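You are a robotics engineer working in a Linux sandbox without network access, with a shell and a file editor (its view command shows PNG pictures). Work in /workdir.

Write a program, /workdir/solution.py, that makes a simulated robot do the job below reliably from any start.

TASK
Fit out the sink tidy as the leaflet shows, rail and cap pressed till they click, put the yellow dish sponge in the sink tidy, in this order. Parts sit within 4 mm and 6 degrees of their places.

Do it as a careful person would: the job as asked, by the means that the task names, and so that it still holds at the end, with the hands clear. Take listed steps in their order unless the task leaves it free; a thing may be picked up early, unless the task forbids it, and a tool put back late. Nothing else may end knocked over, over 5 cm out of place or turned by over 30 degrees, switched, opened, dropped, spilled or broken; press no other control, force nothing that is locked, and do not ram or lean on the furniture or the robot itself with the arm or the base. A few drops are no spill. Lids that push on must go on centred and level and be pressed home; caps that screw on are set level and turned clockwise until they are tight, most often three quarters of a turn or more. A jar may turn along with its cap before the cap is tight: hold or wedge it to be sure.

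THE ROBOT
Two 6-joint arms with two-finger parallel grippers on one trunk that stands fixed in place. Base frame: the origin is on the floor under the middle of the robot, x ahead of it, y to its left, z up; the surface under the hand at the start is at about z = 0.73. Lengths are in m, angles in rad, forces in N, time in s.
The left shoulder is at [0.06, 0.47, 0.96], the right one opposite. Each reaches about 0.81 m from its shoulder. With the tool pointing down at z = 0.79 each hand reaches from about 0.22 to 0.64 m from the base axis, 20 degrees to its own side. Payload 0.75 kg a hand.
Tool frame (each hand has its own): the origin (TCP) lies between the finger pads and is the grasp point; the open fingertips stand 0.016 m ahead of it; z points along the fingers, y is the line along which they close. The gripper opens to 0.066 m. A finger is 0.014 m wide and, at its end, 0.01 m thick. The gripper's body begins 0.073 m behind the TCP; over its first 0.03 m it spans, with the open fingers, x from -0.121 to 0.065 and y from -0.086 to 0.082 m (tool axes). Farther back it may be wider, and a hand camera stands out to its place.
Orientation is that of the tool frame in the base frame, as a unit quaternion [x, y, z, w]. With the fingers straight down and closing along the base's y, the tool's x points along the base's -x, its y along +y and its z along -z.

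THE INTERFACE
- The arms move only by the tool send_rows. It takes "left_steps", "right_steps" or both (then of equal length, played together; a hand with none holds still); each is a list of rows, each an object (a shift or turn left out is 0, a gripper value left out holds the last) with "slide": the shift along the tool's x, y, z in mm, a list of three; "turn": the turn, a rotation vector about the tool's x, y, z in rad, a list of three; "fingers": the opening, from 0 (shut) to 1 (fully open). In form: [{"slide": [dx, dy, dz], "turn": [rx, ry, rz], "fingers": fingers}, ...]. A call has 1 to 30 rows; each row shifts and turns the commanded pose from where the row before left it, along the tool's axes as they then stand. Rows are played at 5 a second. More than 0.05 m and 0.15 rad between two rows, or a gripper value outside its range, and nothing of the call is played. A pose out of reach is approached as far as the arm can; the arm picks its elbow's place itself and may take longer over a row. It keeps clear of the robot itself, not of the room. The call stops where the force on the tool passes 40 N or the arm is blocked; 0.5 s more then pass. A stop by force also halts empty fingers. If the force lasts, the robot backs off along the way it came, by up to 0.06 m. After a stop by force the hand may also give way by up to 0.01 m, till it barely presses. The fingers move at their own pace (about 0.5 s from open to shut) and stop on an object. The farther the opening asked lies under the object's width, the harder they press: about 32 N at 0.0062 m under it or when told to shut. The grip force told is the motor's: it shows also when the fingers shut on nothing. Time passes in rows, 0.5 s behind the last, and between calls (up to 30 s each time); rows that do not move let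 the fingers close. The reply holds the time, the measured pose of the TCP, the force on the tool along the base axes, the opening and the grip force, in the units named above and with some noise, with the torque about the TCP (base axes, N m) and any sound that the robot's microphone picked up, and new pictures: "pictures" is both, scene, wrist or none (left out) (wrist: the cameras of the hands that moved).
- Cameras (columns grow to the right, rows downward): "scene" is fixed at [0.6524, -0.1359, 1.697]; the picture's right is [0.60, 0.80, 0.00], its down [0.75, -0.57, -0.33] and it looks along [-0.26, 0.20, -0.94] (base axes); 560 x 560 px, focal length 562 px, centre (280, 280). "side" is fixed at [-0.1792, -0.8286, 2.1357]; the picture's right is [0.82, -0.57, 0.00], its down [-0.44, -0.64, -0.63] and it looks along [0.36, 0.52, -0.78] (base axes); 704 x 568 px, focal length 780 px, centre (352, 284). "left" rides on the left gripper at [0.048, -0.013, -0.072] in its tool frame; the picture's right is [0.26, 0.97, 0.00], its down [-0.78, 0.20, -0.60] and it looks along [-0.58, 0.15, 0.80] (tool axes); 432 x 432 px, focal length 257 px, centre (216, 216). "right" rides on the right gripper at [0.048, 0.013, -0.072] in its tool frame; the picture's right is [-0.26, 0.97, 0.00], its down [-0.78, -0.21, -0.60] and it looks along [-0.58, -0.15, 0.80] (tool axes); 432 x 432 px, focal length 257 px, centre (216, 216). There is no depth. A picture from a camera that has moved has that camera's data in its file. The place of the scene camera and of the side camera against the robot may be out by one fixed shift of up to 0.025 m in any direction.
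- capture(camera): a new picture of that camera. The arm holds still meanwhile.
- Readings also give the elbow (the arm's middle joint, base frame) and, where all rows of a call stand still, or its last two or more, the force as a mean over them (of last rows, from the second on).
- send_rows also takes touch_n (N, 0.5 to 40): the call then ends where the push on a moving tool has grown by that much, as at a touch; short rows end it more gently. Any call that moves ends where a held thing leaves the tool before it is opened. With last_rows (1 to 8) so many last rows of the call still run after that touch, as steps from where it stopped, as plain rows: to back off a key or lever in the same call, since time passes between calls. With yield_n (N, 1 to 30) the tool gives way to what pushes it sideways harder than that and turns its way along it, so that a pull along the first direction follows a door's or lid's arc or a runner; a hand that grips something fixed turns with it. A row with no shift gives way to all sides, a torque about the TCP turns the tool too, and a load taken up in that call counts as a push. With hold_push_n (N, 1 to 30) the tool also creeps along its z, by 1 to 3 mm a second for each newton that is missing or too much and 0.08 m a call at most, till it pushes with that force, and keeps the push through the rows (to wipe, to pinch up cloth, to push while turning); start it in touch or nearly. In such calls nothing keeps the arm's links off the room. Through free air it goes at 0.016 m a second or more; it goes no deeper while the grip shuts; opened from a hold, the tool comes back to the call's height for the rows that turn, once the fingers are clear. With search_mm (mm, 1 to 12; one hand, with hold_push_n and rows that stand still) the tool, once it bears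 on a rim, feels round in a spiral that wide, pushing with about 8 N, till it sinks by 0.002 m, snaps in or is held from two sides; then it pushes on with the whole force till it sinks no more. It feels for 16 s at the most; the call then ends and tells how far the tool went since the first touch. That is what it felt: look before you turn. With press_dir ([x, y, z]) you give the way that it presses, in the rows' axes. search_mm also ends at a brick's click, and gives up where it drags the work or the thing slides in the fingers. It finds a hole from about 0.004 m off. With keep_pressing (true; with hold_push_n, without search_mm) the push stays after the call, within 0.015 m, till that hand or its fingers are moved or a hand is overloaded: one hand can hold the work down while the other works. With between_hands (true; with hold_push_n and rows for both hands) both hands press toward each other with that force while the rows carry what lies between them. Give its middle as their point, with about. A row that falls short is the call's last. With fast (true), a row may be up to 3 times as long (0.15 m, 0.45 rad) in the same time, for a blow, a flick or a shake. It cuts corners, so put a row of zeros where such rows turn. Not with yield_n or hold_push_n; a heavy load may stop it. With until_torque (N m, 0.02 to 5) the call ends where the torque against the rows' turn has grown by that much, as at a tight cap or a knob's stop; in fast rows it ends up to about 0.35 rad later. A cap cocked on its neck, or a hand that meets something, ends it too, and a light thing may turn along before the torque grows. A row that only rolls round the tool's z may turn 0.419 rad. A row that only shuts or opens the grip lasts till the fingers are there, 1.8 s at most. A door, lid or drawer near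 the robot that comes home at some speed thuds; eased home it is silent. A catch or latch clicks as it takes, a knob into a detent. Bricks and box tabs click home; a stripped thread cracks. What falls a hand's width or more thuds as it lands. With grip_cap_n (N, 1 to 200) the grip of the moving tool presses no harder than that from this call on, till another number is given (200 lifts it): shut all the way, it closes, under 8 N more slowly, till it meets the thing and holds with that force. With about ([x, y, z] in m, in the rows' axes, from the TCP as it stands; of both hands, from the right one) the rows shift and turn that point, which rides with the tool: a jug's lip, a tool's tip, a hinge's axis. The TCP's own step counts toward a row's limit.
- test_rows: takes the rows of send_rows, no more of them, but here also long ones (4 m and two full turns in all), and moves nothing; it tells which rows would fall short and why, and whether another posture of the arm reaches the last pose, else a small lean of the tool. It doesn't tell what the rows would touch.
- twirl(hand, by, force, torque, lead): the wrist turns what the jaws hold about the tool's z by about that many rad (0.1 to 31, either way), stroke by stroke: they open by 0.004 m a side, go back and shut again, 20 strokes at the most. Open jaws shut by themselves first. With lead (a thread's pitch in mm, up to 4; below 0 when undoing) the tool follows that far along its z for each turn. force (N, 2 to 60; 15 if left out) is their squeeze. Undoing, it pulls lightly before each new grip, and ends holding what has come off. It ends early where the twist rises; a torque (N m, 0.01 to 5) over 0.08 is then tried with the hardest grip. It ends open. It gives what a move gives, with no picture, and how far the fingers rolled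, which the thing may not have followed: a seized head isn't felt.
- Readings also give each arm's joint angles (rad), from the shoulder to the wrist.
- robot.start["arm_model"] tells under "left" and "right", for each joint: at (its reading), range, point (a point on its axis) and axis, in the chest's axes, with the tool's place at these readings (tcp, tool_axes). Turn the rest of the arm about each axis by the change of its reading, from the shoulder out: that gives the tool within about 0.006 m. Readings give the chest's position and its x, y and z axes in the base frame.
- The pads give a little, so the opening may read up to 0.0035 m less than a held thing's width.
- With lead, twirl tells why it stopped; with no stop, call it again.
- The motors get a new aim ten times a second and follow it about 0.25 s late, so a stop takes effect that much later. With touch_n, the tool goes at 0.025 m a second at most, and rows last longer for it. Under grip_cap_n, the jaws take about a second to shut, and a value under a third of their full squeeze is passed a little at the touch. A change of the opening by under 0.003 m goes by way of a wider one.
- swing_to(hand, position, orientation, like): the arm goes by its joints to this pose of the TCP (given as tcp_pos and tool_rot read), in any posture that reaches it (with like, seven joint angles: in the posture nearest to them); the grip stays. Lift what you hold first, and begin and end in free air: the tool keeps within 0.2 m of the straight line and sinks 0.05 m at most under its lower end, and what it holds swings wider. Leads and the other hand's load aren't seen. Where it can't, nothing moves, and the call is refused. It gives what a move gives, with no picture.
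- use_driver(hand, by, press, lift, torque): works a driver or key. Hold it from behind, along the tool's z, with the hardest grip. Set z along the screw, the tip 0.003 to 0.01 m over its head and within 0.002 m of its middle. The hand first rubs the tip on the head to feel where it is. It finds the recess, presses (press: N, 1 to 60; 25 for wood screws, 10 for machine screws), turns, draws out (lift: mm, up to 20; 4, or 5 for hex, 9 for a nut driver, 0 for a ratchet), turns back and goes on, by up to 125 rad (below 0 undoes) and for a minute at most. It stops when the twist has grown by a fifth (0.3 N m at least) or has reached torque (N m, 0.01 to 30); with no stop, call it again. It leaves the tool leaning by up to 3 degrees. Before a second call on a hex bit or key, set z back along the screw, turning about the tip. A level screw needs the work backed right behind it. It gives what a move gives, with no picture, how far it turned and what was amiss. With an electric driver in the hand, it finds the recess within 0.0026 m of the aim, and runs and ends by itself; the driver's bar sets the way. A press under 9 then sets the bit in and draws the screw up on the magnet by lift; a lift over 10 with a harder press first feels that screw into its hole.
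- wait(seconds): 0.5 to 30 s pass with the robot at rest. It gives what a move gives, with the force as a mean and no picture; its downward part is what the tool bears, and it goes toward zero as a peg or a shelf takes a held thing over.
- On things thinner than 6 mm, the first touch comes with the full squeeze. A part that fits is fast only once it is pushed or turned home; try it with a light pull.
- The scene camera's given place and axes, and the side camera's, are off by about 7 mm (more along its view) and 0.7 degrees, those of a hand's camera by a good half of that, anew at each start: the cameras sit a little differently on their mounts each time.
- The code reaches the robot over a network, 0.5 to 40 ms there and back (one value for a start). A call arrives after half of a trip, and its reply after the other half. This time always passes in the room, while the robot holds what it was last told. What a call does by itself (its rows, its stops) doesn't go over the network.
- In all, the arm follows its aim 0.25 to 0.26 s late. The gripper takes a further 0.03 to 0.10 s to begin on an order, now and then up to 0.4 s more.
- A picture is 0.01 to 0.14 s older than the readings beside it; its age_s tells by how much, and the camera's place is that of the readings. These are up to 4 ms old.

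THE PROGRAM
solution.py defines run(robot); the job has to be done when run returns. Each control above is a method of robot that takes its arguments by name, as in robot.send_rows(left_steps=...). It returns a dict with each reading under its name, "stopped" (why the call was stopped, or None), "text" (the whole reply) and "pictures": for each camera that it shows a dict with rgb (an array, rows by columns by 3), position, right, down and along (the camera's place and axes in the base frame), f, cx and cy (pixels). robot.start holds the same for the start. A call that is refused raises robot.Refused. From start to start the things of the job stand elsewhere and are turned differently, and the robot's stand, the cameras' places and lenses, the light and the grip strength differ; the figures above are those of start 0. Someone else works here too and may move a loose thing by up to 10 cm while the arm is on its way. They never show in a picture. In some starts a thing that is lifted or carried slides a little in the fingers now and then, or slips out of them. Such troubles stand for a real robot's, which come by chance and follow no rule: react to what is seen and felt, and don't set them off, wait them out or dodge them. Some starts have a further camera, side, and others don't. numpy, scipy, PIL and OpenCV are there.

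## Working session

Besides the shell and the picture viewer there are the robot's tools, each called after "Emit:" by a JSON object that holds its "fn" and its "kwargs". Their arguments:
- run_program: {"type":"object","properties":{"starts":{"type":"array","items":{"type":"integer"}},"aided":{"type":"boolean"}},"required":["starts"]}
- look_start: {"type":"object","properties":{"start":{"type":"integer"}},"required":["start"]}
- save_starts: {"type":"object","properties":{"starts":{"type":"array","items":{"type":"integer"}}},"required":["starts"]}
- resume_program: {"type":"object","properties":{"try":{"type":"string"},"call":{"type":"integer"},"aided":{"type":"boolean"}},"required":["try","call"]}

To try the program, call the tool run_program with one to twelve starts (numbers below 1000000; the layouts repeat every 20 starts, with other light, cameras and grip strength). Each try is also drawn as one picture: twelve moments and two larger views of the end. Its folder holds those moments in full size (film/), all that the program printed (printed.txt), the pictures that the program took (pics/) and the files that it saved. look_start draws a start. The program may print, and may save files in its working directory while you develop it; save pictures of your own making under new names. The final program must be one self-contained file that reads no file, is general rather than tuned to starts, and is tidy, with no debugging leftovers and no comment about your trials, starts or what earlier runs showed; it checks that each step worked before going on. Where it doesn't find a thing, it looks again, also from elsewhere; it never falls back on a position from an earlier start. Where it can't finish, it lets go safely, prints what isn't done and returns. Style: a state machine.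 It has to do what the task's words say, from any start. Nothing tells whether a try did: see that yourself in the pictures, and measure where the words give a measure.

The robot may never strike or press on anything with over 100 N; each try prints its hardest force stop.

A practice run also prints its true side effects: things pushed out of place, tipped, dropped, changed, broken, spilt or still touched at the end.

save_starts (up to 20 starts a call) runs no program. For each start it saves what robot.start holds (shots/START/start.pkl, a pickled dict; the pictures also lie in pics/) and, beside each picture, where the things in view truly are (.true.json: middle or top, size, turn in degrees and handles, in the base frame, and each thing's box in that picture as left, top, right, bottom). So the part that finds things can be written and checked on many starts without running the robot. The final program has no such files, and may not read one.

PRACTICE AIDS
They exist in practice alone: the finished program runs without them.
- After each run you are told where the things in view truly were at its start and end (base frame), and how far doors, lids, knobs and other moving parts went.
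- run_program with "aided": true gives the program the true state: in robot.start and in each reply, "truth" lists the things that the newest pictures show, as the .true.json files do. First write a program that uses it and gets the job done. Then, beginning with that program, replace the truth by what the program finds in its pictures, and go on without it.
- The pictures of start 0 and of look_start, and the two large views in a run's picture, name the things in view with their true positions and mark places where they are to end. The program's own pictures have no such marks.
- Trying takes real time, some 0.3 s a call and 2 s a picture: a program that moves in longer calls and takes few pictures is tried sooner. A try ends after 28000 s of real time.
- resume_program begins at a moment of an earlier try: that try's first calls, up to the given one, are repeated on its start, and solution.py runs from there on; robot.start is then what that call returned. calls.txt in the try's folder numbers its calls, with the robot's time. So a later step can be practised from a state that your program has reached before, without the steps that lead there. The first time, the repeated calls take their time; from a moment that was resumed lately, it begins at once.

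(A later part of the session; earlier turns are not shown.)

View /workdir/v/m2.png

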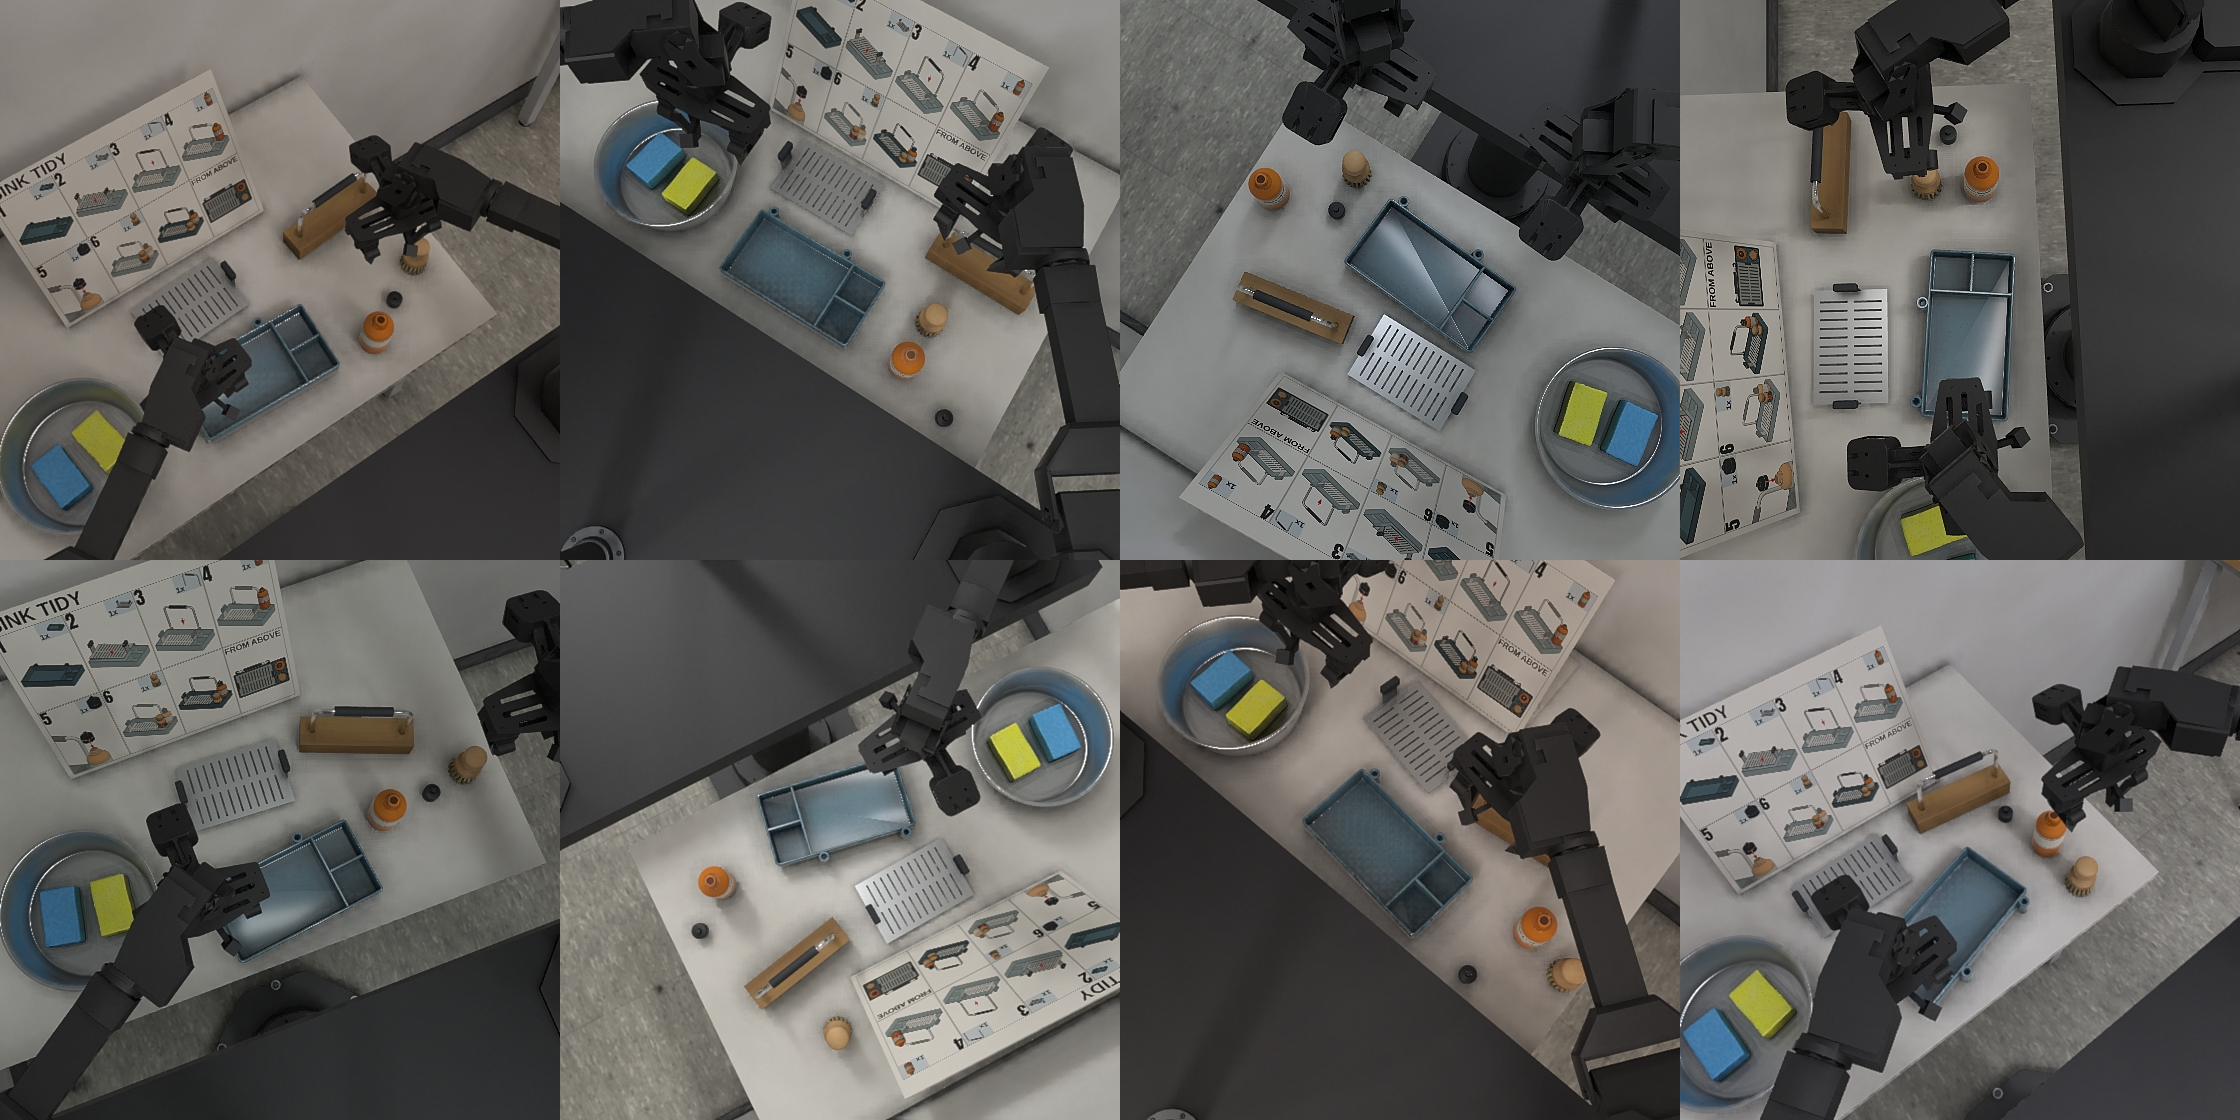

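Emit:
{"fn": "run_program", "kwargs": {"starts": [2]}}

```text
start 2: the program ran to its end; ended at 9 s after 14 calls; force stops 0; side effects: none; picture: runs/002_start2/film.png
truly, at the start (base frame, m): sink tidy middle [0.353, 0.044, 0.748], turned -94.0 degrees; drain grid middle [0.519, 0.09, 0.76], turned -90.0 degrees; soap bottle middle [0.287, -0.173, 0.783], turned -168.0 degrees; pot brush middle [0.666, -0.216, 0.769], turned -129.0 degrees; cloth rail middle [0.513, -0.187, 0.799], turned -68.0 degrees; soap cap middle [0.313, -0.318, 0.743], turned -173.0 degrees; dish sponge middle [0.403, 0.328, 0.75]; sink tidy top [0.348, 0.076, 0.741], turned -94.0 degrees; steel bowl middle [0.393, 0.369, 0.767], turned -77.0 degrees; dish sponge middle [0.384, 0.41, 0.75]; rail block middle [0.513, -0.187, 0.75], turned -68.0 degrees; leaflet middle [0.699, 0.116, 0.863], turned -87.0 degrees
truly, at the end (base frame, m): sink tidy middle [0.353, 0.044, 0.748], turned -94.0 degrees; drain grid middle [0.519, 0.09, 0.76], turned -90.0 degrees; soap bottle middle [0.287, -0.173, 0.783], turned -168.0 degrees; pot brush middle [0.666, -0.216, 0.769], turned -129.0 degrees; cloth rail middle [0.513, -0.187, 0.799], turned -68.0 degrees; soap cap middle [0.313, -0.318, 0.743], turned -173.0 degrees; dish sponge middle [0.403, 0.328, 0.75]; sink tidy top [0.348, 0.076, 0.741], turned -94.0 degrees; leaflet middle [0.699, 0.116, 0.863], turned -87.0 degrees; rail block middle [0.513, -0.187, 0.75], turned -68.0 degrees; steel bowl middle [0.393, 0.369, 0.767], turned -77.0 degrees; dish sponge middle [0.384, 0.41, 0.75]
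1.0, 0.0], [0.0, 0.0, 1.0]]
taken dict_keys(['stopped', 'text', 'taken', 'pictures'])
time_s: 5.7
left_tcp_pos: [0.5796, 0.0821, 0.9517]
left_tool_rot: [0.13, 0.971, -0.019, 0.199]
left_wrist_force: [5.3, -4.2, 1.3]
left_torque: [0.06, 0.08, -0.1]
left_width: 0.0658
left_gripper_force: 0.1
left_joint angles: [0.695, 0.988, 0.0, 0.384, -0.18, 1.408, 0.424]
left_elbow: [0.2754, 0.292, 1.0758]
right_tcp_pos: [0.3215, -0.1454, 1.0422]
right_tool_rot: [-0.002, 1.0, -0.007, -0.008]
right_wrist_force: [1.7, 2.4, 1.3]
right_torque: [-0.12, 0.01, -0.03]
right_width: 0.0657
right_gripper_force: 0.1
right_joint angles: [0.89, 0.211, 0.0, 1.356, 0.003, 1.595, 0.887]
right_elbow: [0.1358, -0.3765, 1.2388]
chest position: [0.0001, -0.0, 0.9601]
chest axes: [[1.0, 0.0, 0.0], [0.0, 1.0, 0.0], [0.0, 0.0, 1.0]]
taken dict_keys(['stopped', 'text', 'taken', 'pictures'])
ref it found no way there; nothing moved
time_s: 7.5
left_tcp_pos: [0.572, 0.2023, 0.8535]
left_tool_rot: [0.13, 0.973, -0.017, 0.19]
left_wrist_force: [6.4, -4.5, -3.7]
left_torque: [0.05, 0.12, 0.06]
left_width: 0.0658
left_gripper_force: 0.1
left_joint angles: [0.52, 0.663, 0.0, 1.325, -0.154, 0.794, 0.34]
left_elbow: [0.2635, 0.3568, 1.162]
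right_tcp_pos: [0.3215, -0.1454, 1.0421]
right_tool_rot: [-0.002, 1.0, -0.007, -0.008]
right_wrist_force: [1.2, 1.5, 1.4]
right_torque: [-0.09, 0.01, -0.05]
right_width: 0.0657
right_gripper_force: 0.1
right_joint angles: [0.89, 0.211, 0.0, 1.356, 0.003, 1.595, 0.887]
right_elbow: [0.1358, -0.3765, 1.2388]
chest position: [0.0001, -0.0, 0.9601]
chest axes: [[1.0, 0.0, 0.0], [0.0, 1.0, 0.0], [0.0, 0.0, 1.0]]
taken dict_keys(['stopped', 'text', 'taken', 'pictures'])
time_s: 8.8
left_tcp_pos: [0.5763, 0.0838, 0.8661]
left_tool_rot: [0.132, 0.97, -0.019, 0.201]
left_wrist_force: [-14.1, 12.2, -0.2]
left_torque: [-0.04, -0.03, -0.11]
left_width: 0.0658
left_gripper_force: 0.1
left_joint angles: [0.698, 0.93, 0.0, 0.78, -0.204, 1.072, 0.49]
left_elbow: [0.2736, 0.2918, 1.0923]
right_tcp_pos: [0.3215, -0.1455, 1.042]
right_tool_rot: [-0.002, 1.0, -0.007, -0.008]
right_wrist_force: [1.6, 2.6, 0.4]
right_torque: [-0.09, 0.0, -0.04]
right_width: 0.0657
right_gripper_force: 0.0
right_joint angles: [0.89, 0.211, 0.0, 1.356, 0.003, 1.595, 0.887]
right_elbow: [0.1358, -0.3765, 1.2388]
chest position: [0.0001, -0.0, 0.9601]
chest axes: [[1.0, 0.0, 0.0], [0.0, 1.0, 0.0], [0.0, 0.0, 1.0]]
taken dict_keys(['stopped', 'text', 'taken', 'pictures'])
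ref it found no way there; nothing moved
```

```bash
cd /workdir; ls -R runs/002_start2; cat runs/002_start2/calls.txt; grep -E "left_tcp|left_tool|ref|left_wrist" runs/002_start2/printed.txt; python3 -c "
from PIL import Image
import glob
fs=sorted(glob.glob('runs/002_start2/pics/*left.png'))[-6:]
W=Image.new('RGB',(648*3,648*2))
for i,f in enumerate(fs):
    W.paste(Image.open(f).resize((648,648),Image.LANCZOS),(648*(i%3),648*(i//3)))
W.save(f'v/m.png')
"
```

```text
runs/002_start2:
calls.txt
film
film.png
pics
printed.txt
solution.py

runs/002_start2/film:
00_0s.png
01_0s.png
02_0s.png
03_6s.png
04_6s.png
05_6s.png
06_6s.png
07_6s.png
08_6s.png
09_9s.png
10_9s.png
11_9s.png

runs/002_start2/pics:
000_left.json
000_left.png
000_right.json
000_right.png
000_scene.json
000_scene.png
000_side.json
000_side.png
002_left.json
002_left.png
004_left.json
004_left.png
006_left.json
006_left.png
009_left.json
009_left.png
012_left.json
012_left.png
014_left.json
014_left.png
1 1.8 s swing_to
2 1.8 s capture
3 3.2 s swing_to
4 3.2 s capture
5 4.1 s swing_to
6 4.1 s capture
7 5.7 s swing_to
8 5.7 s capture
9 7.5 s swing_to
10 7.5 s capture
11 8.8 s swing_to
12 8.8 s capture
left_tcp_pos: [0.4507, 0.1039, 1.0393]
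left_tool_rot: [0.124, 0.989, -0.004, 0.075]
left_wrist_force: [-11.3, 11.2, -6.6]
left_tcp_pos: [0.5179, 0.1585, 0.9596]
left_tool_rot: [0.128, 0.972, -0.018, 0.194]
left_wrist_force: [10.6, -9.5, 0.4]
left_tcp_pos: [0.5767, 0.2047, 0.9569]
left_tool_rot: [0.124, 0.971, -0.022, 0.202]
left_wrist_force: [-11.9, 7.4, -2.2]
left_tcp_pos: [0.5796, 0.0821, 0.9517]
left_tool_rot: [0.13, 0.971, -0.019, 0.199]
left_wrist_force: [5.3, -4.2, 1.3]
ref it found no way there; nothing moved
left_tcp_pos: [0.572, 0.2023, 0.8535]
left_tool_rot: [0.13, 0.973, -0.017, 0.19]
left_wrist_force: [6.4, -4.5, -3.7]
left_tcp_pos: [0.5763, 0.0838, 0.8661]
left_tool_rot: [0.132, 0.97, -0.019, 0.201]
left_wrist_force: [-14.1, 12.2, -0.2]
ref it found no way there; nothing moved
```

View /workdir/v/m.png

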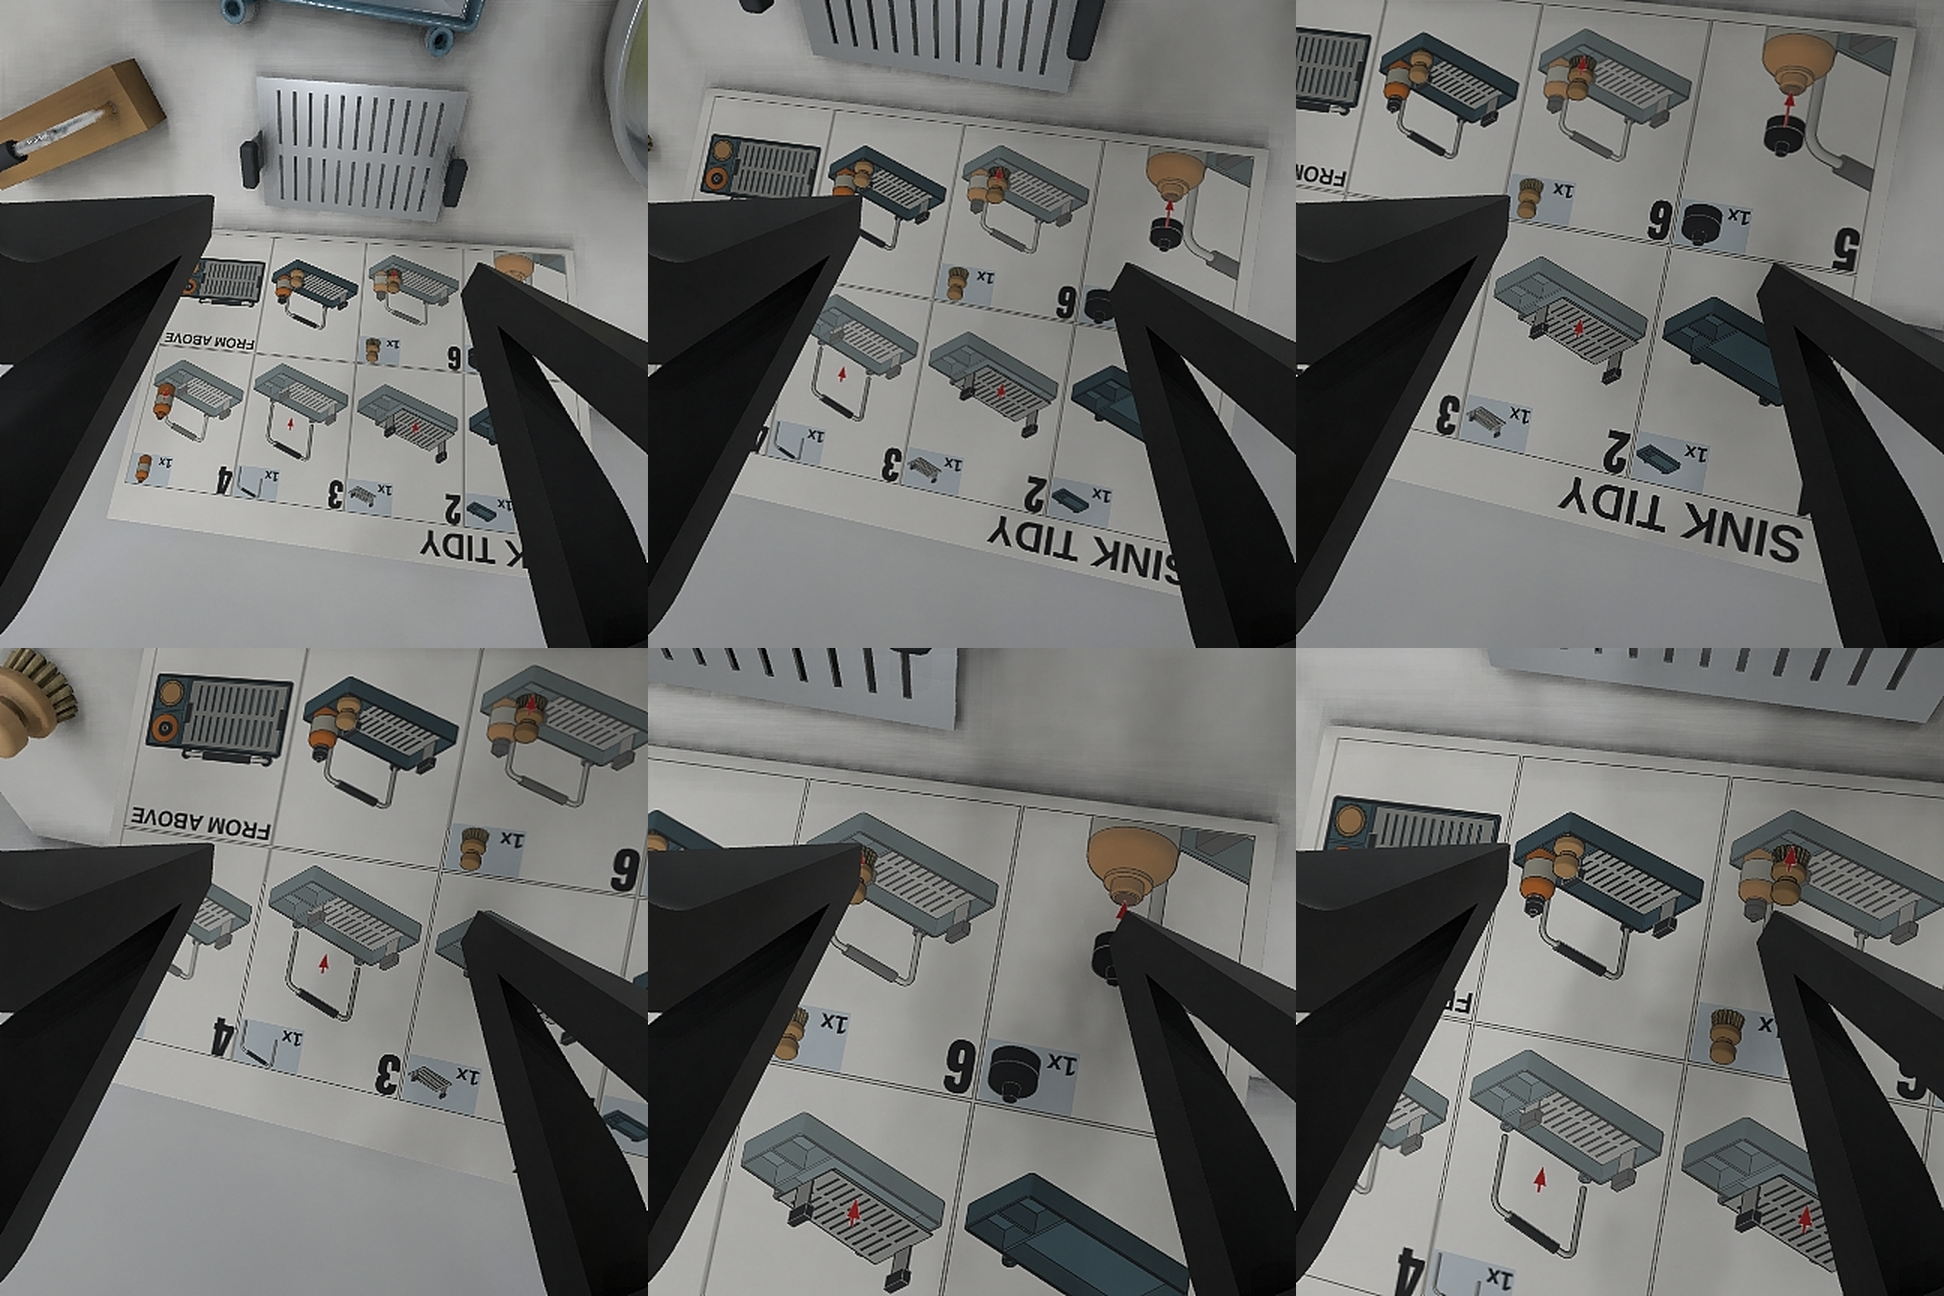

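```bash
cd /workdir; cat > leaf.py <<'E'
import pickle,numpy as np,cv2,json,glob
tiles=[]
for s in range(20):
    d=pickle.load(open(f'shots/{s}/start.pkl','rb'))
    c=d['pictures']['scene']
    g=None;L=None
    for f in glob.glob(f'shots/{s}/pics/*.true.json'):
        for t in json.load(open(f))['things']:
            if t['name']=='drain grid': g=t['centre']
            if t['name']=='leaflet': L=t['centre']
    if L is None: L=[g[0]+0.19,g[1]+0.04,0]
    u,v=np.meshgrid(np.linspace(0.03,-0.30,400),np.linspace(0.31,-0.02,400))
    P=np.stack([L[0]-0.093+v*0.57,L[1]+u,0.73+v*0.82],-1)-c['position']
    z=P@c['along']
    im=cv2.remap(c['rgb'],(c['cx']+c['f']*(P@c['right'])/z).astype('f4'),(c['cy']+c['f']*(P@c['down'])/z).astype('f4'),cv2.INTER_CUBIC)
    tiles.append(im[::1,::1])
W=np.vstack([np.hstack(tiles[i*5:i*5+5]) for i in range(4)])
cv2.imwrite('v/m.png',W[...,::-1])
E
python3 leaf.py
cat > solution.py <<'E'
import numpy as np, pickle
from scipy.spatial.transform import Rotation as Ro
np.set_printoptions(precision=1,suppress=True,linewidth=200)
def run(robot):
    h='right'
    r=robot.swing_to(hand=h,position=[0.40,-0.2,0.90],orientation=[0,1,0,0])
    cmd=np.array([0.40,-0.2,0.90]);R=Ro.from_quat([0,1,0,0])
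    def show(tag,r):
        p=np.array(r[h+'_tcp_pos']);e=(Ro.from_quat(r[h+'_tool_rot'])*R.inv()).as_rotvec(degrees=True)
        print(tag,r['time_s'],'cmd',(cmd-[0.4,-0.2,0.9])*1000,'err',(p-cmd)*1000,'rot',e,'F',r[h+'_wrist_force'],r['stopped'])
    show('swing',r)
    r=robot.wait(seconds=1);show('wait',r)
    def mv(ds,tag):
        nonlocal cmd
        rows=[]
        for d in ds:
            cmd=cmd+np.array(d)/1000
            rows.append({'slide':list(R.inv().apply(d))})
        r=robot.send_rows(right_steps=rows);show(tag,r);return r
    mv([[0,0,0]],'zero');r=mv([[0,0,0]],'zero')
    print(r['text']);print(r.keys())
    for ax in range(3):
        e=np.eye(3)[ax]
        for k in range(7): mv([e*2],'+%d'%ax)
        for k in range(10): mv([-e*2],'-%d'%ax)
        mv([e*6],'+%d'%ax)
    for rep in range(3):
        mv([[20,20,20]],'big')
        ds=[];prev=np.zeros(3)
        for k,a in enumerate([10,-8,6.5,-5,4,-3,2,-1,0]):
            p=np.array([a,a*0.3,a]);ds+= [p-prev];prev=p
        mv(ds,'dither')
        mv([[-20,-20,-20]],'big')
        mv(ds,'dither')
    print(robot.test_rows(right_steps=[{'slide':[-400,0,0]},{'slide':[400,0,0]}]))
E
```

```text
(no output)
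```

View /workdir/v/m.png

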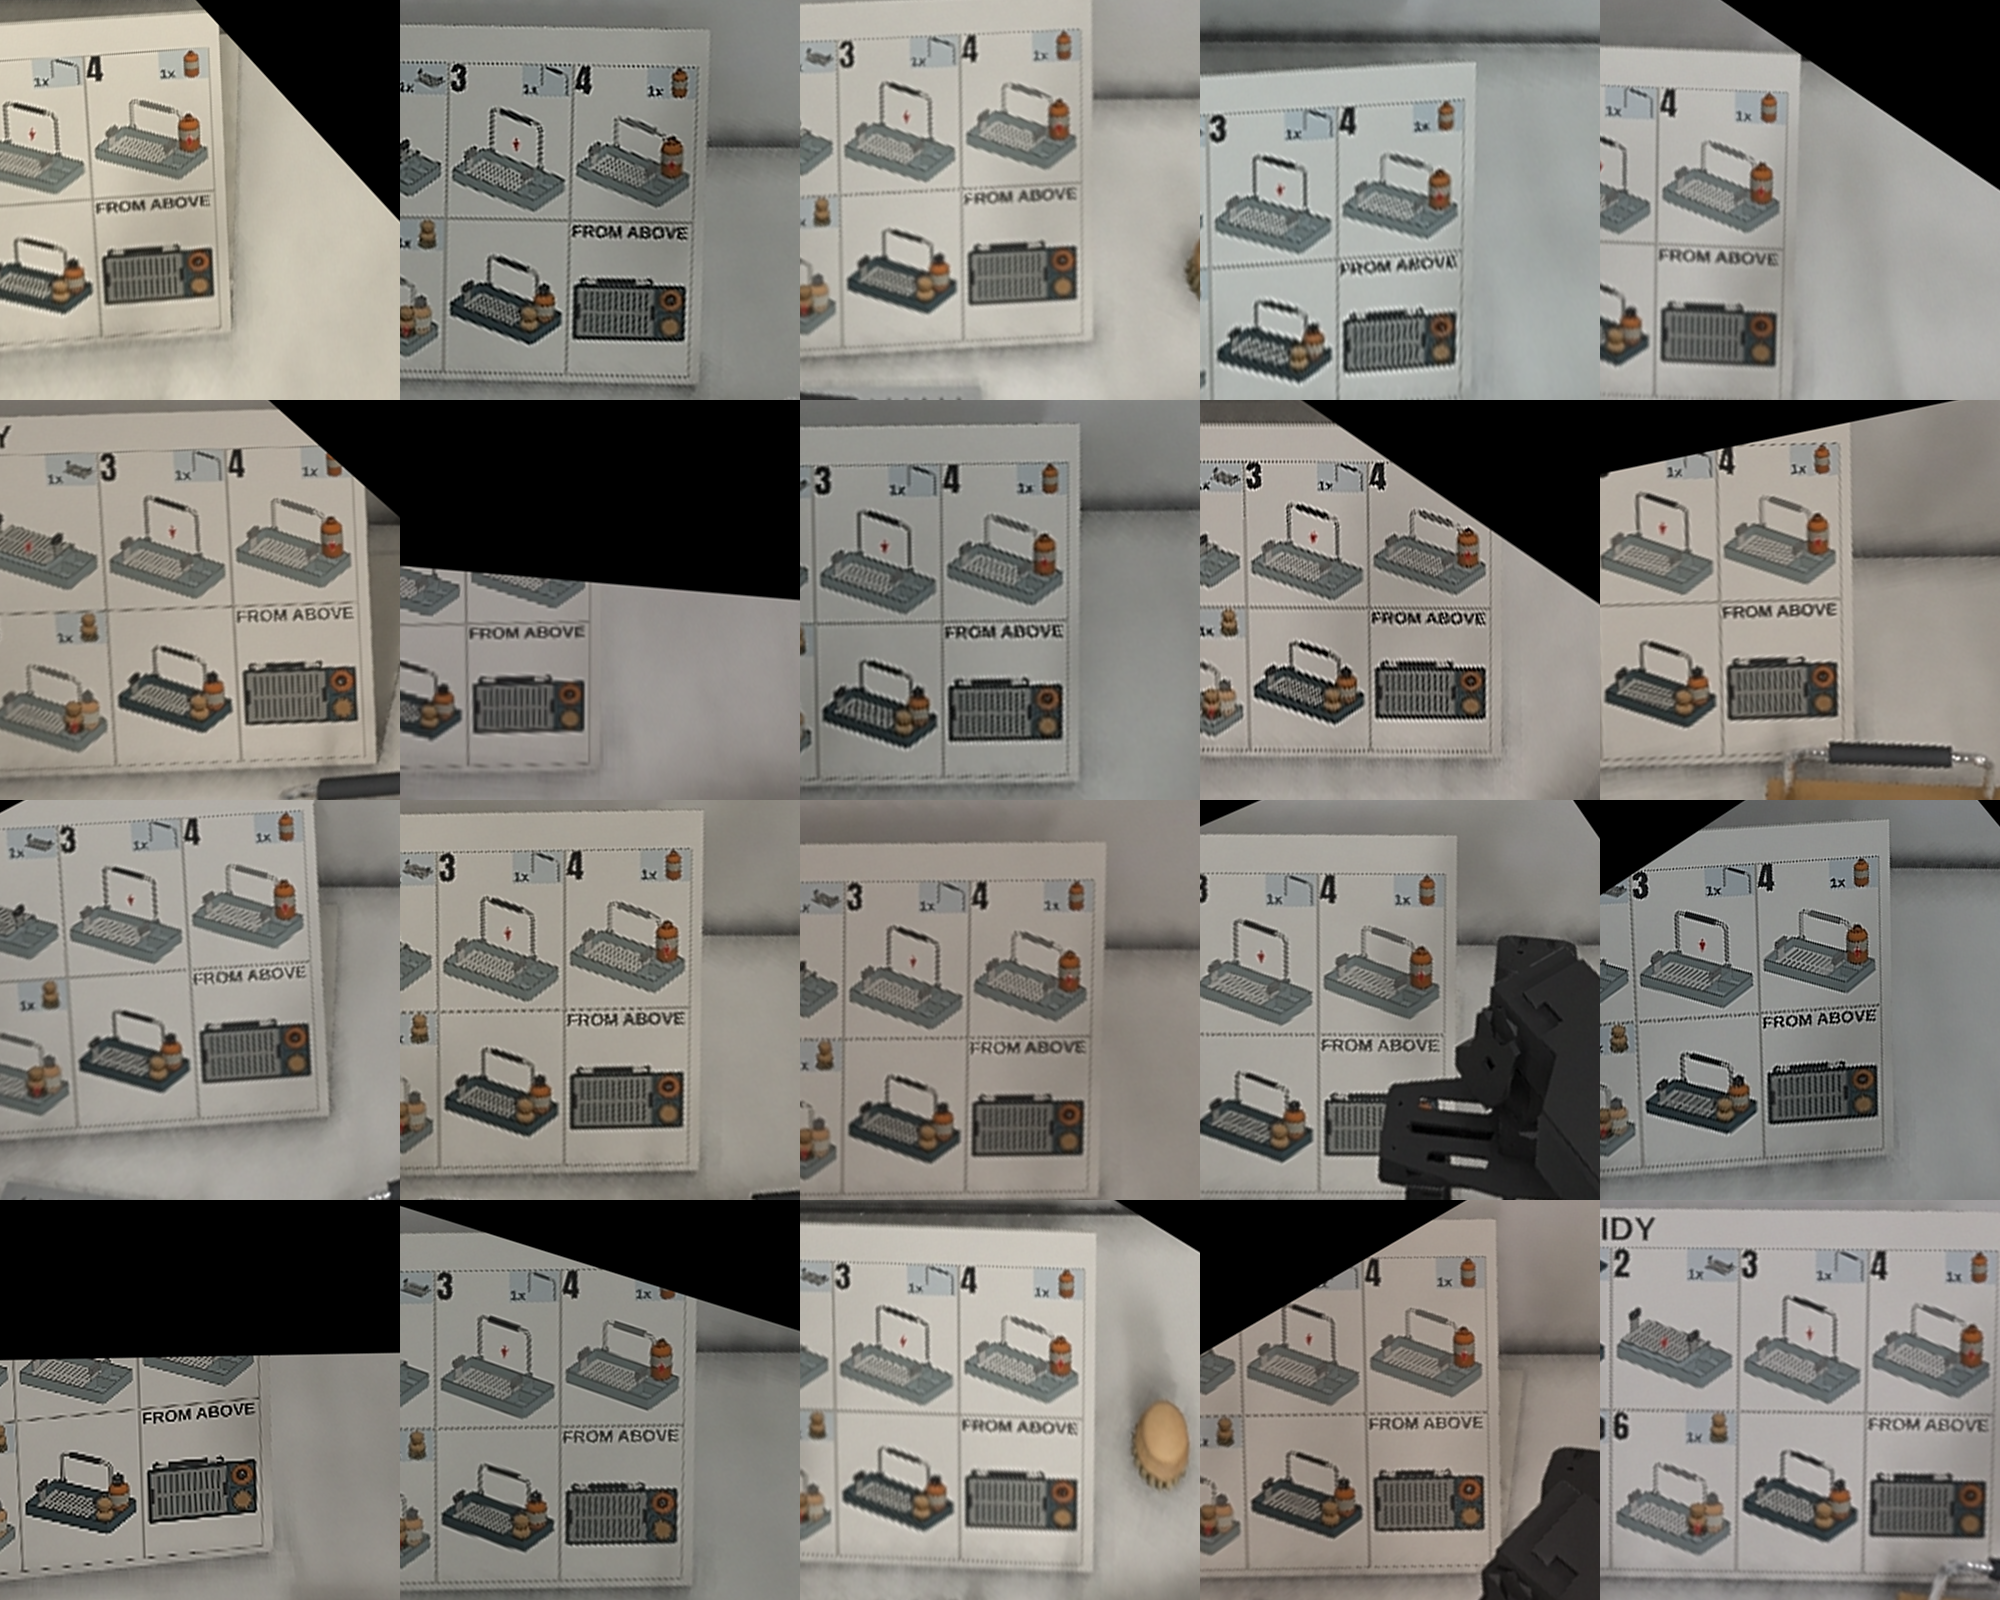

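Emit:
{"fn": "run_program", "kwargs": {"starts": [2]}}

```text
start 2: the program ran to its end; ended at 61 s after 71 calls; force stops 0; side effects: none; picture: runs/003_start2/film.png
truly, at the start (base frame, m): sink tidy middle [0.353, 0.044, 0.748], turned -94.0 degrees; drain grid middle [0.519, 0.09, 0.76], turned -90.0 degrees; soap bottle middle [0.287, -0.173, 0.783], turned -168.0 degrees; pot brush middle [0.666, -0.216, 0.769], turned -129.0 degrees; cloth rail middle [0.513, -0.187, 0.799], turned -68.0 degrees; soap cap middle [0.313, -0.318, 0.743], turned -173.0 degrees; dish sponge middle [0.403, 0.328, 0.75]; sink tidy top [0.348, 0.076, 0.741], turned -94.0 degrees; steel bowl middle [0.393, 0.369, 0.767], turned -77.0 degrees; dish sponge middle [0.384, 0.41, 0.75]; rail block middle [0.513, -0.187, 0.75], turned -68.0 degrees; leaflet middle [0.699, 0.116, 0.863], turned -87.0 degrees
truly, at the end (base frame, m): sink tidy middle [0.353, 0.044, 0.748], turned -94.0 degrees; drain grid middle [0.519, 0.09, 0.76], turned -90.0 degrees; soap bottle middle [0.287, -0.173, 0.783], turned -168.0 degrees; pot brush middle [0.666, -0.216, 0.769], turned -129.0 degrees; cloth rail middle [0.513, -0.187, 0.799], turned -68.0 degrees; soap cap middle [0.313, -0.318, 0.743], turned -173.0 degrees; dish sponge middle [0.403, 0.328, 0.75]; sink tidy top [0.348, 0.076, 0.741], turned -94.0 degrees; rail block middle [0.513, -0.187, 0.75], turned -68.0 degrees; steel bowl middle [0.393, 0.369, 0.767], turned -77.0 degrees; dish sponge middle [0.384, 0.41, 0.75]; leaflet middle [0.699, 0.116, 0.863], turned -87.0 degrees
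 None
-2 35.6 cmd [ 0.  0. 12.] err [ -4.1  -4.8 -15.5] rot [-1.5  1.9 -0.1] F [2.1, 1.7, -3.8] None
-2 36.3 cmd [ 0.  0. 10.] err [ -3.4  -3.8 -13.5] rot [-1.3  1.7 -0.1] F [2.1, 0.9, -2.1] None
-2 37.0 cmd [0. 0. 8.] err [ -2.5  -3.2 -11.6] rot [-1.1  1.4 -0.1] F [2.5, 1.5, -1.5] None
-2 37.8 cmd [0. 0. 6.] err [-1.4 -2.5 -9.3] rot [-0.9  1.1 -0.1] F [5.6, 4.6, 0.1] None
-2 38.5 cmd [0. 0. 4.] err [-1.4 -2.1 -8.1] rot [-0.7  0.9 -0.1] F [4.2, 4.5, 0.5] None
-2 39.2 cmd [0. 0. 2.] err [-1.2 -1.8 -6.7] rot [-0.7  0.8 -0.1] F [3.4, 2.2, 0.8] None
-2 39.9 cmd [0. 0. 0.] err [-1.2 -1.7 -5.5] rot [-0.6  0.7 -0.1] F [2.9, 1.5, 2.2] None
-2 40.6 cmd [ 0.  0. -2.] err [-0.8 -1.6 -4.6] rot [-0.5  0.5 -0.1] F [1.8, 2.0, 3.3] None
-2 41.3 cmd [ 0.  0. -4.] err [-0.7 -1.9 -4. ] rot [-0.5  0.5 -0.1] F [1.1, 1.9, 2.5] None
-2 42.0 cmd [ 0.  0. -6.] err [-0.5 -1.4 -3.3] rot [-0.2  0.3 -0.1] F [1.1, 0.5, 3.5] None
+2 42.8 cmd [0. 0. 0.] err [-2.4 -2.9 -9.1] rot [-0.8  0.9 -0.1] F [0.2, -0.2, -0.5] None
big 43.5 cmd [20. 20. 20.] err [-3.8 -5.6 -7.6] rot [-0.8  1.  -0.1] F [-6.8, -6.0, -1.7] None
dither 45.8 cmd [20. 20. 20.] err [ -1.9  -3.5 -10.9] rot [-1.   1.3 -0.1] F [-0.3, -0.6, -0.1] None
big 46.5 cmd [0. 0. 0.] err [ -1.9   0.3 -12.7] rot [-1.1  1.4 -0.1] F [8.2, 6.3, -1.4] None
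dither 48.8 cmd [0. 0. 0.] err [ -5.2  -3.2 -14. ] rot [-1.4  1.7  0. ] F [-0.8, 0.3, -4.0] None
big 49.5 cmd [20. 20. 20.] err [-3.6 -5.8 -8.7] rot [-0.8  1.  -0.1] F [-7.0, -6.6, -0.1] None
dither 51.8 cmd [20. 20. 20.] err [ -1.5  -2.4 -11.4] rot [-0.9  1.1 -0.1] F [2.0, 1.5, -0.1] None
big 52.6 cmd [0. 0. 0.] err [ -3.6  -0.5 -11. ] rot [-1.1  1.4  0. ] F [7.2, 5.8, -0.6] None
dither 54.9 cmd [0. 0. 0.] err [ -3.8  -3.5 -12.1] rot [-1.1  1.4  0. ] F [0.8, 2.2, -1.6] None
big 55.6 cmd [20. 20. 20.] err [-2.9 -7.  -7.9] rot [-0.8  1.  -0.1] F [-7.0, -6.5, 0.2] None
dither 57.9 cmd [20. 20. 20.] err [ -2.2  -4.  -12.6] rot [-1.1  1.3 -0.1] F [2.1, 0.1, -1.4] None
big 58.6 cmd [0. 0. 0.] err [ -2.5  -0.4 -13. ] rot [-1.3  1.4 -0.1] F [7.0, 7.0, -0.9] None
dither 60.9 cmd [0. 0. 0.] err [ -4.4  -3.1 -14.6] rot [-1.1  1.5  0. ] F [5.1, 4.4, -2.4] None
{'stopped': None, 'text': 'right hand would fall short: row 1, 2 (row 1: the arm is stretched; short by 0.216 m and 0.0 rad; another posture of the arm reaches the last pose)', 'right hand would fall short': 'row 1, 2 (row 1: the arm is stretched; short by 0.216 m and 0.0 rad; another posture of the arm reaches the last pose)', 'pictures': {}}
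```

```bash
cd /workdir; grep -vE "^(left|chest|right)" runs/003_start2/printed.txt | head -52 | cut -c1-260
```

```text
swing 1.3 cmd [0. 0. 0.] err [-1.9  0.2 -2.6] rot [-0.3  0.5 -0.2] F [0.6, 1.0, 2.4] None
wait 2.8 cmd [0. 0. 0.] err [-2.1 -0.1 -3.5] rot [-0.3  0.5 -0.2] F [1.3, 1.5, 2.9] None
zero 3.5 cmd [0. 0. 0.] err [-2.2 -0.2 -3.6] rot [-0.3  0.5 -0.2] F [0.3, 1.3, 3.2] None
zero 4.2 cmd [0. 0. 0.] err [-2.2 -0.3 -3.8] rot [-0.3  0.5 -0.2] F [0.4, 0.7, 2.9] None
time_s: 4.2
dict_keys(['stopped', 'text', 'time_s', 'left_tcp_pos', 'left_tool_rot', 'left_wrist_force', 'left_mean force', 'left_torque', 'left_width', 'left_gripper_force', 'left_joint angles', 'left_elbow', 'right_tcp_pos', 'right_tool_rot', 'right_wrist_force', 'right
+0 4.9 cmd [2. 0. 0.] err [-4.7 -0.7 -6. ] rot [-0.6  0.8  0. ] F [-5.6, -4.2, 0.1] None
+0 5.6 cmd [4. 0. 0.] err [-6.  -2.  -7.6] rot [-0.8  1.1  0. ] F [-7.4, -4.9, 0.7] None
+0 6.3 cmd [6. 0. 0.] err [-6.6 -2.4 -7.8] rot [-0.8  1.1  0. ] F [-7.5, -5.0, -0.3] None
+0 7.1 cmd [8. 0. 0.] err [-6.4 -1.8 -7.2] rot [-0.7  1.   0. ] F [-7.5, -6.2, -0.5] None
+0 7.8 cmd [10.  0.  0.] err [-6.6 -1.3 -8. ] rot [-0.7  1.   0. ] F [-7.9, -4.1, -0.9] None
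+0 8.5 cmd [12.  0.  0.] err [-6.4 -2.4 -8. ] rot [-0.8  1.   0. ] F [-9.0, -5.8, 0.2] None
+0 9.2 cmd [14.  0.  0.] err [-6.5 -1.4 -8. ] rot [-0.7  1.   0. ] F [-8.0, -5.8, 0.4] None
-0 9.9 cmd [12.  0.  0.] err [-4.2 -1.2 -8.1] rot [-0.7  1.   0. ] F [-2.3, -1.9, 1.8] None
-0 10.6 cmd [10.  0.  0.] err [-1.9 -0.9 -8.1] rot [-0.7  1.   0. ] F [1.1, 0.7, 0.9] None
-0 11.3 cmd [8. 0. 0.] err [-0.1 -1.1 -8.3] rot [-0.7  1.   0. ] F [6.1, 4.4, 0.9] None
-0 12.1 cmd [6. 0. 0.] err [ -0.3  -2.5 -11. ] rot [-1.   1.3 -0.1] F [7.8, 4.6, 0.0] None
-0 12.8 cmd [4. 0. 0.] err [ -1.   -2.9 -13.6] rot [-1.1  1.5 -0.1] F [8.8, 7.0, -1.5] None
-0 13.5 cmd [2. 0. 0.] err [ -0.5  -3.2 -13.2] rot [-1.1  1.5 -0.1] F [8.8, 6.3, -1.5] None
-0 14.2 cmd [0. 0. 0.] err [  0.2  -3.4 -13.5] rot [-1.1  1.5 -0.1] F [7.9, 6.1, -1.1] None
-0 14.9 cmd [-2.  0.  0.] err [ -0.1  -3.2 -13.6] rot [-1.1  1.4 -0.1] F [9.4, 6.5, -1.3] None
-0 15.6 cmd [-4.  0.  0.] err [ -0.9  -3.2 -13.4] rot [-1.1  1.4 -0.1] F [8.4, 6.7, -2.0] None
-0 16.3 cmd [-6.  0.  0.] err [ -0.1  -3.  -13.3] rot [-1.1  1.4 -0.1] F [8.5, 6.7, -1.7] None
+0 17.1 cmd [0. 0. 0.] err [ -6.4  -3.3 -13. ] rot [-1.1  1.5 -0.1] F [-4.1, -3.3, -2.6] None
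+1 17.8 cmd [0. 2. 0.] err [ -5.2  -4.4 -11.3] rot [-1.1  1.3 -0.1] F [-4.2, -3.6, -2.7] None
+1 18.5 cmd [0. 4. 0.] err [-4.1 -5.3 -9.7] rot [-0.9  1.3 -0.1] F [-6.1, -5.7, -1.0] None
+1 19.2 cmd [0. 6. 0.] err [-3.1 -5.4 -7.7] rot [-0.8  1.  -0.1] F [-7.6, -6.7, -0.7] None
+1 19.9 cmd [0. 8. 0.] err [-3.6 -5.  -7.3] rot [-0.8  1.   0. ] F [-7.2, -6.9, -1.2] None
+1 20.6 cmd [ 0. 10.  0.] err [-3.7 -5.1 -7. ] rot [-0.8  1.   0. ] F [-7.6, -6.5, -0.6] None
+1 21.3 cmd [ 0. 12.  0.] err [-3.2 -5.6 -7.8] rot [-0.8  1.   0. ] F [-7.3, -6.8, -0.9] None
+1 22.1 cmd [ 0. 14.  0.] err [-3.1 -5.4 -7.6] rot [-0.8  1.  -0.1] F [-7.3, -6.6, -1.6] None
-1 22.8 cmd [ 0. 12.  0.] err [-3.  -3.3 -7.6] rot [-0.8  1.  -0.1] F [-2.9, -2.3, 0.1] None
-1 23.5 cmd [ 0. 10.  0.] err [-2.8 -1.1 -7.6] rot [-0.8  0.9 -0.1] F [2.6, 1.3, 1.0] None
-1 24.2 cmd [0. 8. 0.] err [-2.2  0.6 -7.5] rot [-0.7  0.9  0.1] F [3.2, 4.9, 1.2] None
-1 24.9 cmd [0. 6. 0.] err [-2.6  0.2 -9.4] rot [-0.9  1.   0. ] F [5.0, 5.2, 0.9] None
-1 25.6 cmd [0. 4. 0.] err [ -3.8   0.7 -11.4] rot [-1.   1.1  0.1] F [6.9, 5.5, -0.3] None
-1 26.4 cmd [0. 2. 0.] err [ -2.9   0.1 -12.7] rot [-1.1  1.3  0. ] F [7.9, 6.8, -1.3] None
-1 27.1 cmd [0. 0. 0.] err [ -3.5   0.5 -12.8] rot [-1.1  1.4  0. ] F [7.5, 7.2, -1.2] None
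-1 27.8 cmd [ 0. -2.  0.] err [ -3.5   0.  -13. ] rot [-1.1  1.4  0. ] F [7.1, 6.6, -0.5] None
-1 28.5 cmd [ 0. -4.  0.] err [ -3.7   0.1 -13.7] rot [-1.1  1.4  0. ] F [7.7, 7.3, -1.7] None
-1 29.2 cmd [ 0. -6.  0.] err [ -3.5   1.1 -13.5] rot [-1.1  1.4  0. ] F [7.6, 6.3, -1.3] None
+1 29.9 cmd [0. 0. 0.] err [ -4.   -5.3 -12.6] rot [-1.1  1.5  0. ] F [-2.7, -3.7, -2.9] None
+2 30.6 cmd [0. 0. 2.] err [ -4.3  -5.6 -14.4] rot [-1.3  1.6  0. ] F [-3.4, -2.8, -3.1] None
+2 31.3 cmd [0. 0. 4.] err [ -4.2  -5.6 -15.2] rot [-1.4  1.7 -0.1] F [-1.0, -1.1, -3.8] None
+2 32.1 cmd [0. 0. 6.] err [ -4.6  -5.9 -16.8] rot [-1.5  1.9 -0.1] F [-1.6, -1.3, -5.2] None
+2 32.8 cmd [0. 0. 8.] err [ -5.   -5.4 -17.8] rot [-1.6  1.9 -0.1] F [-0.9, -1.3, -4.4] None
+2 33.5 cmd [ 0.  0. 10.] err [ -5.   -5.5 -18.1] rot [-1.6  1.9 -0.1] F [0.8, -1.3, -5.6] None
+2 34.2 cmd [ 0.  0. 12.] err [ -5.1  -5.4 -18.2] rot [-1.6  1.9 -0.1] F [-0.2, -1.4, -4.9] None
+2 34.9 cmd [ 0.  0. 14.] err [ -4.6  -5.2 -17.7] rot [-1.6  1.9 -0.1] F [-1.0, -0.4, -5.2] None
-2 35.6 cmd [ 0.  0. 12.] err [ -4.1  -4.8 -15.5] rot [-1.5  1.9 -0.1] F [2.1, 1.7, -3.8] None
-2 36.3 cmd [ 0.  0. 10.] err [ -3.4  -3.8 -13.5] rot [-1.3  1.7 -0.1] F [2.1, 0.9, -2.1] None
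-2 37.0 cmd [0. 0. 8.] err [ -2.5  -3.2 -11.6] rot [-1.1  1.4 -0.1] F [2.5, 1.5, -1.5] None
```

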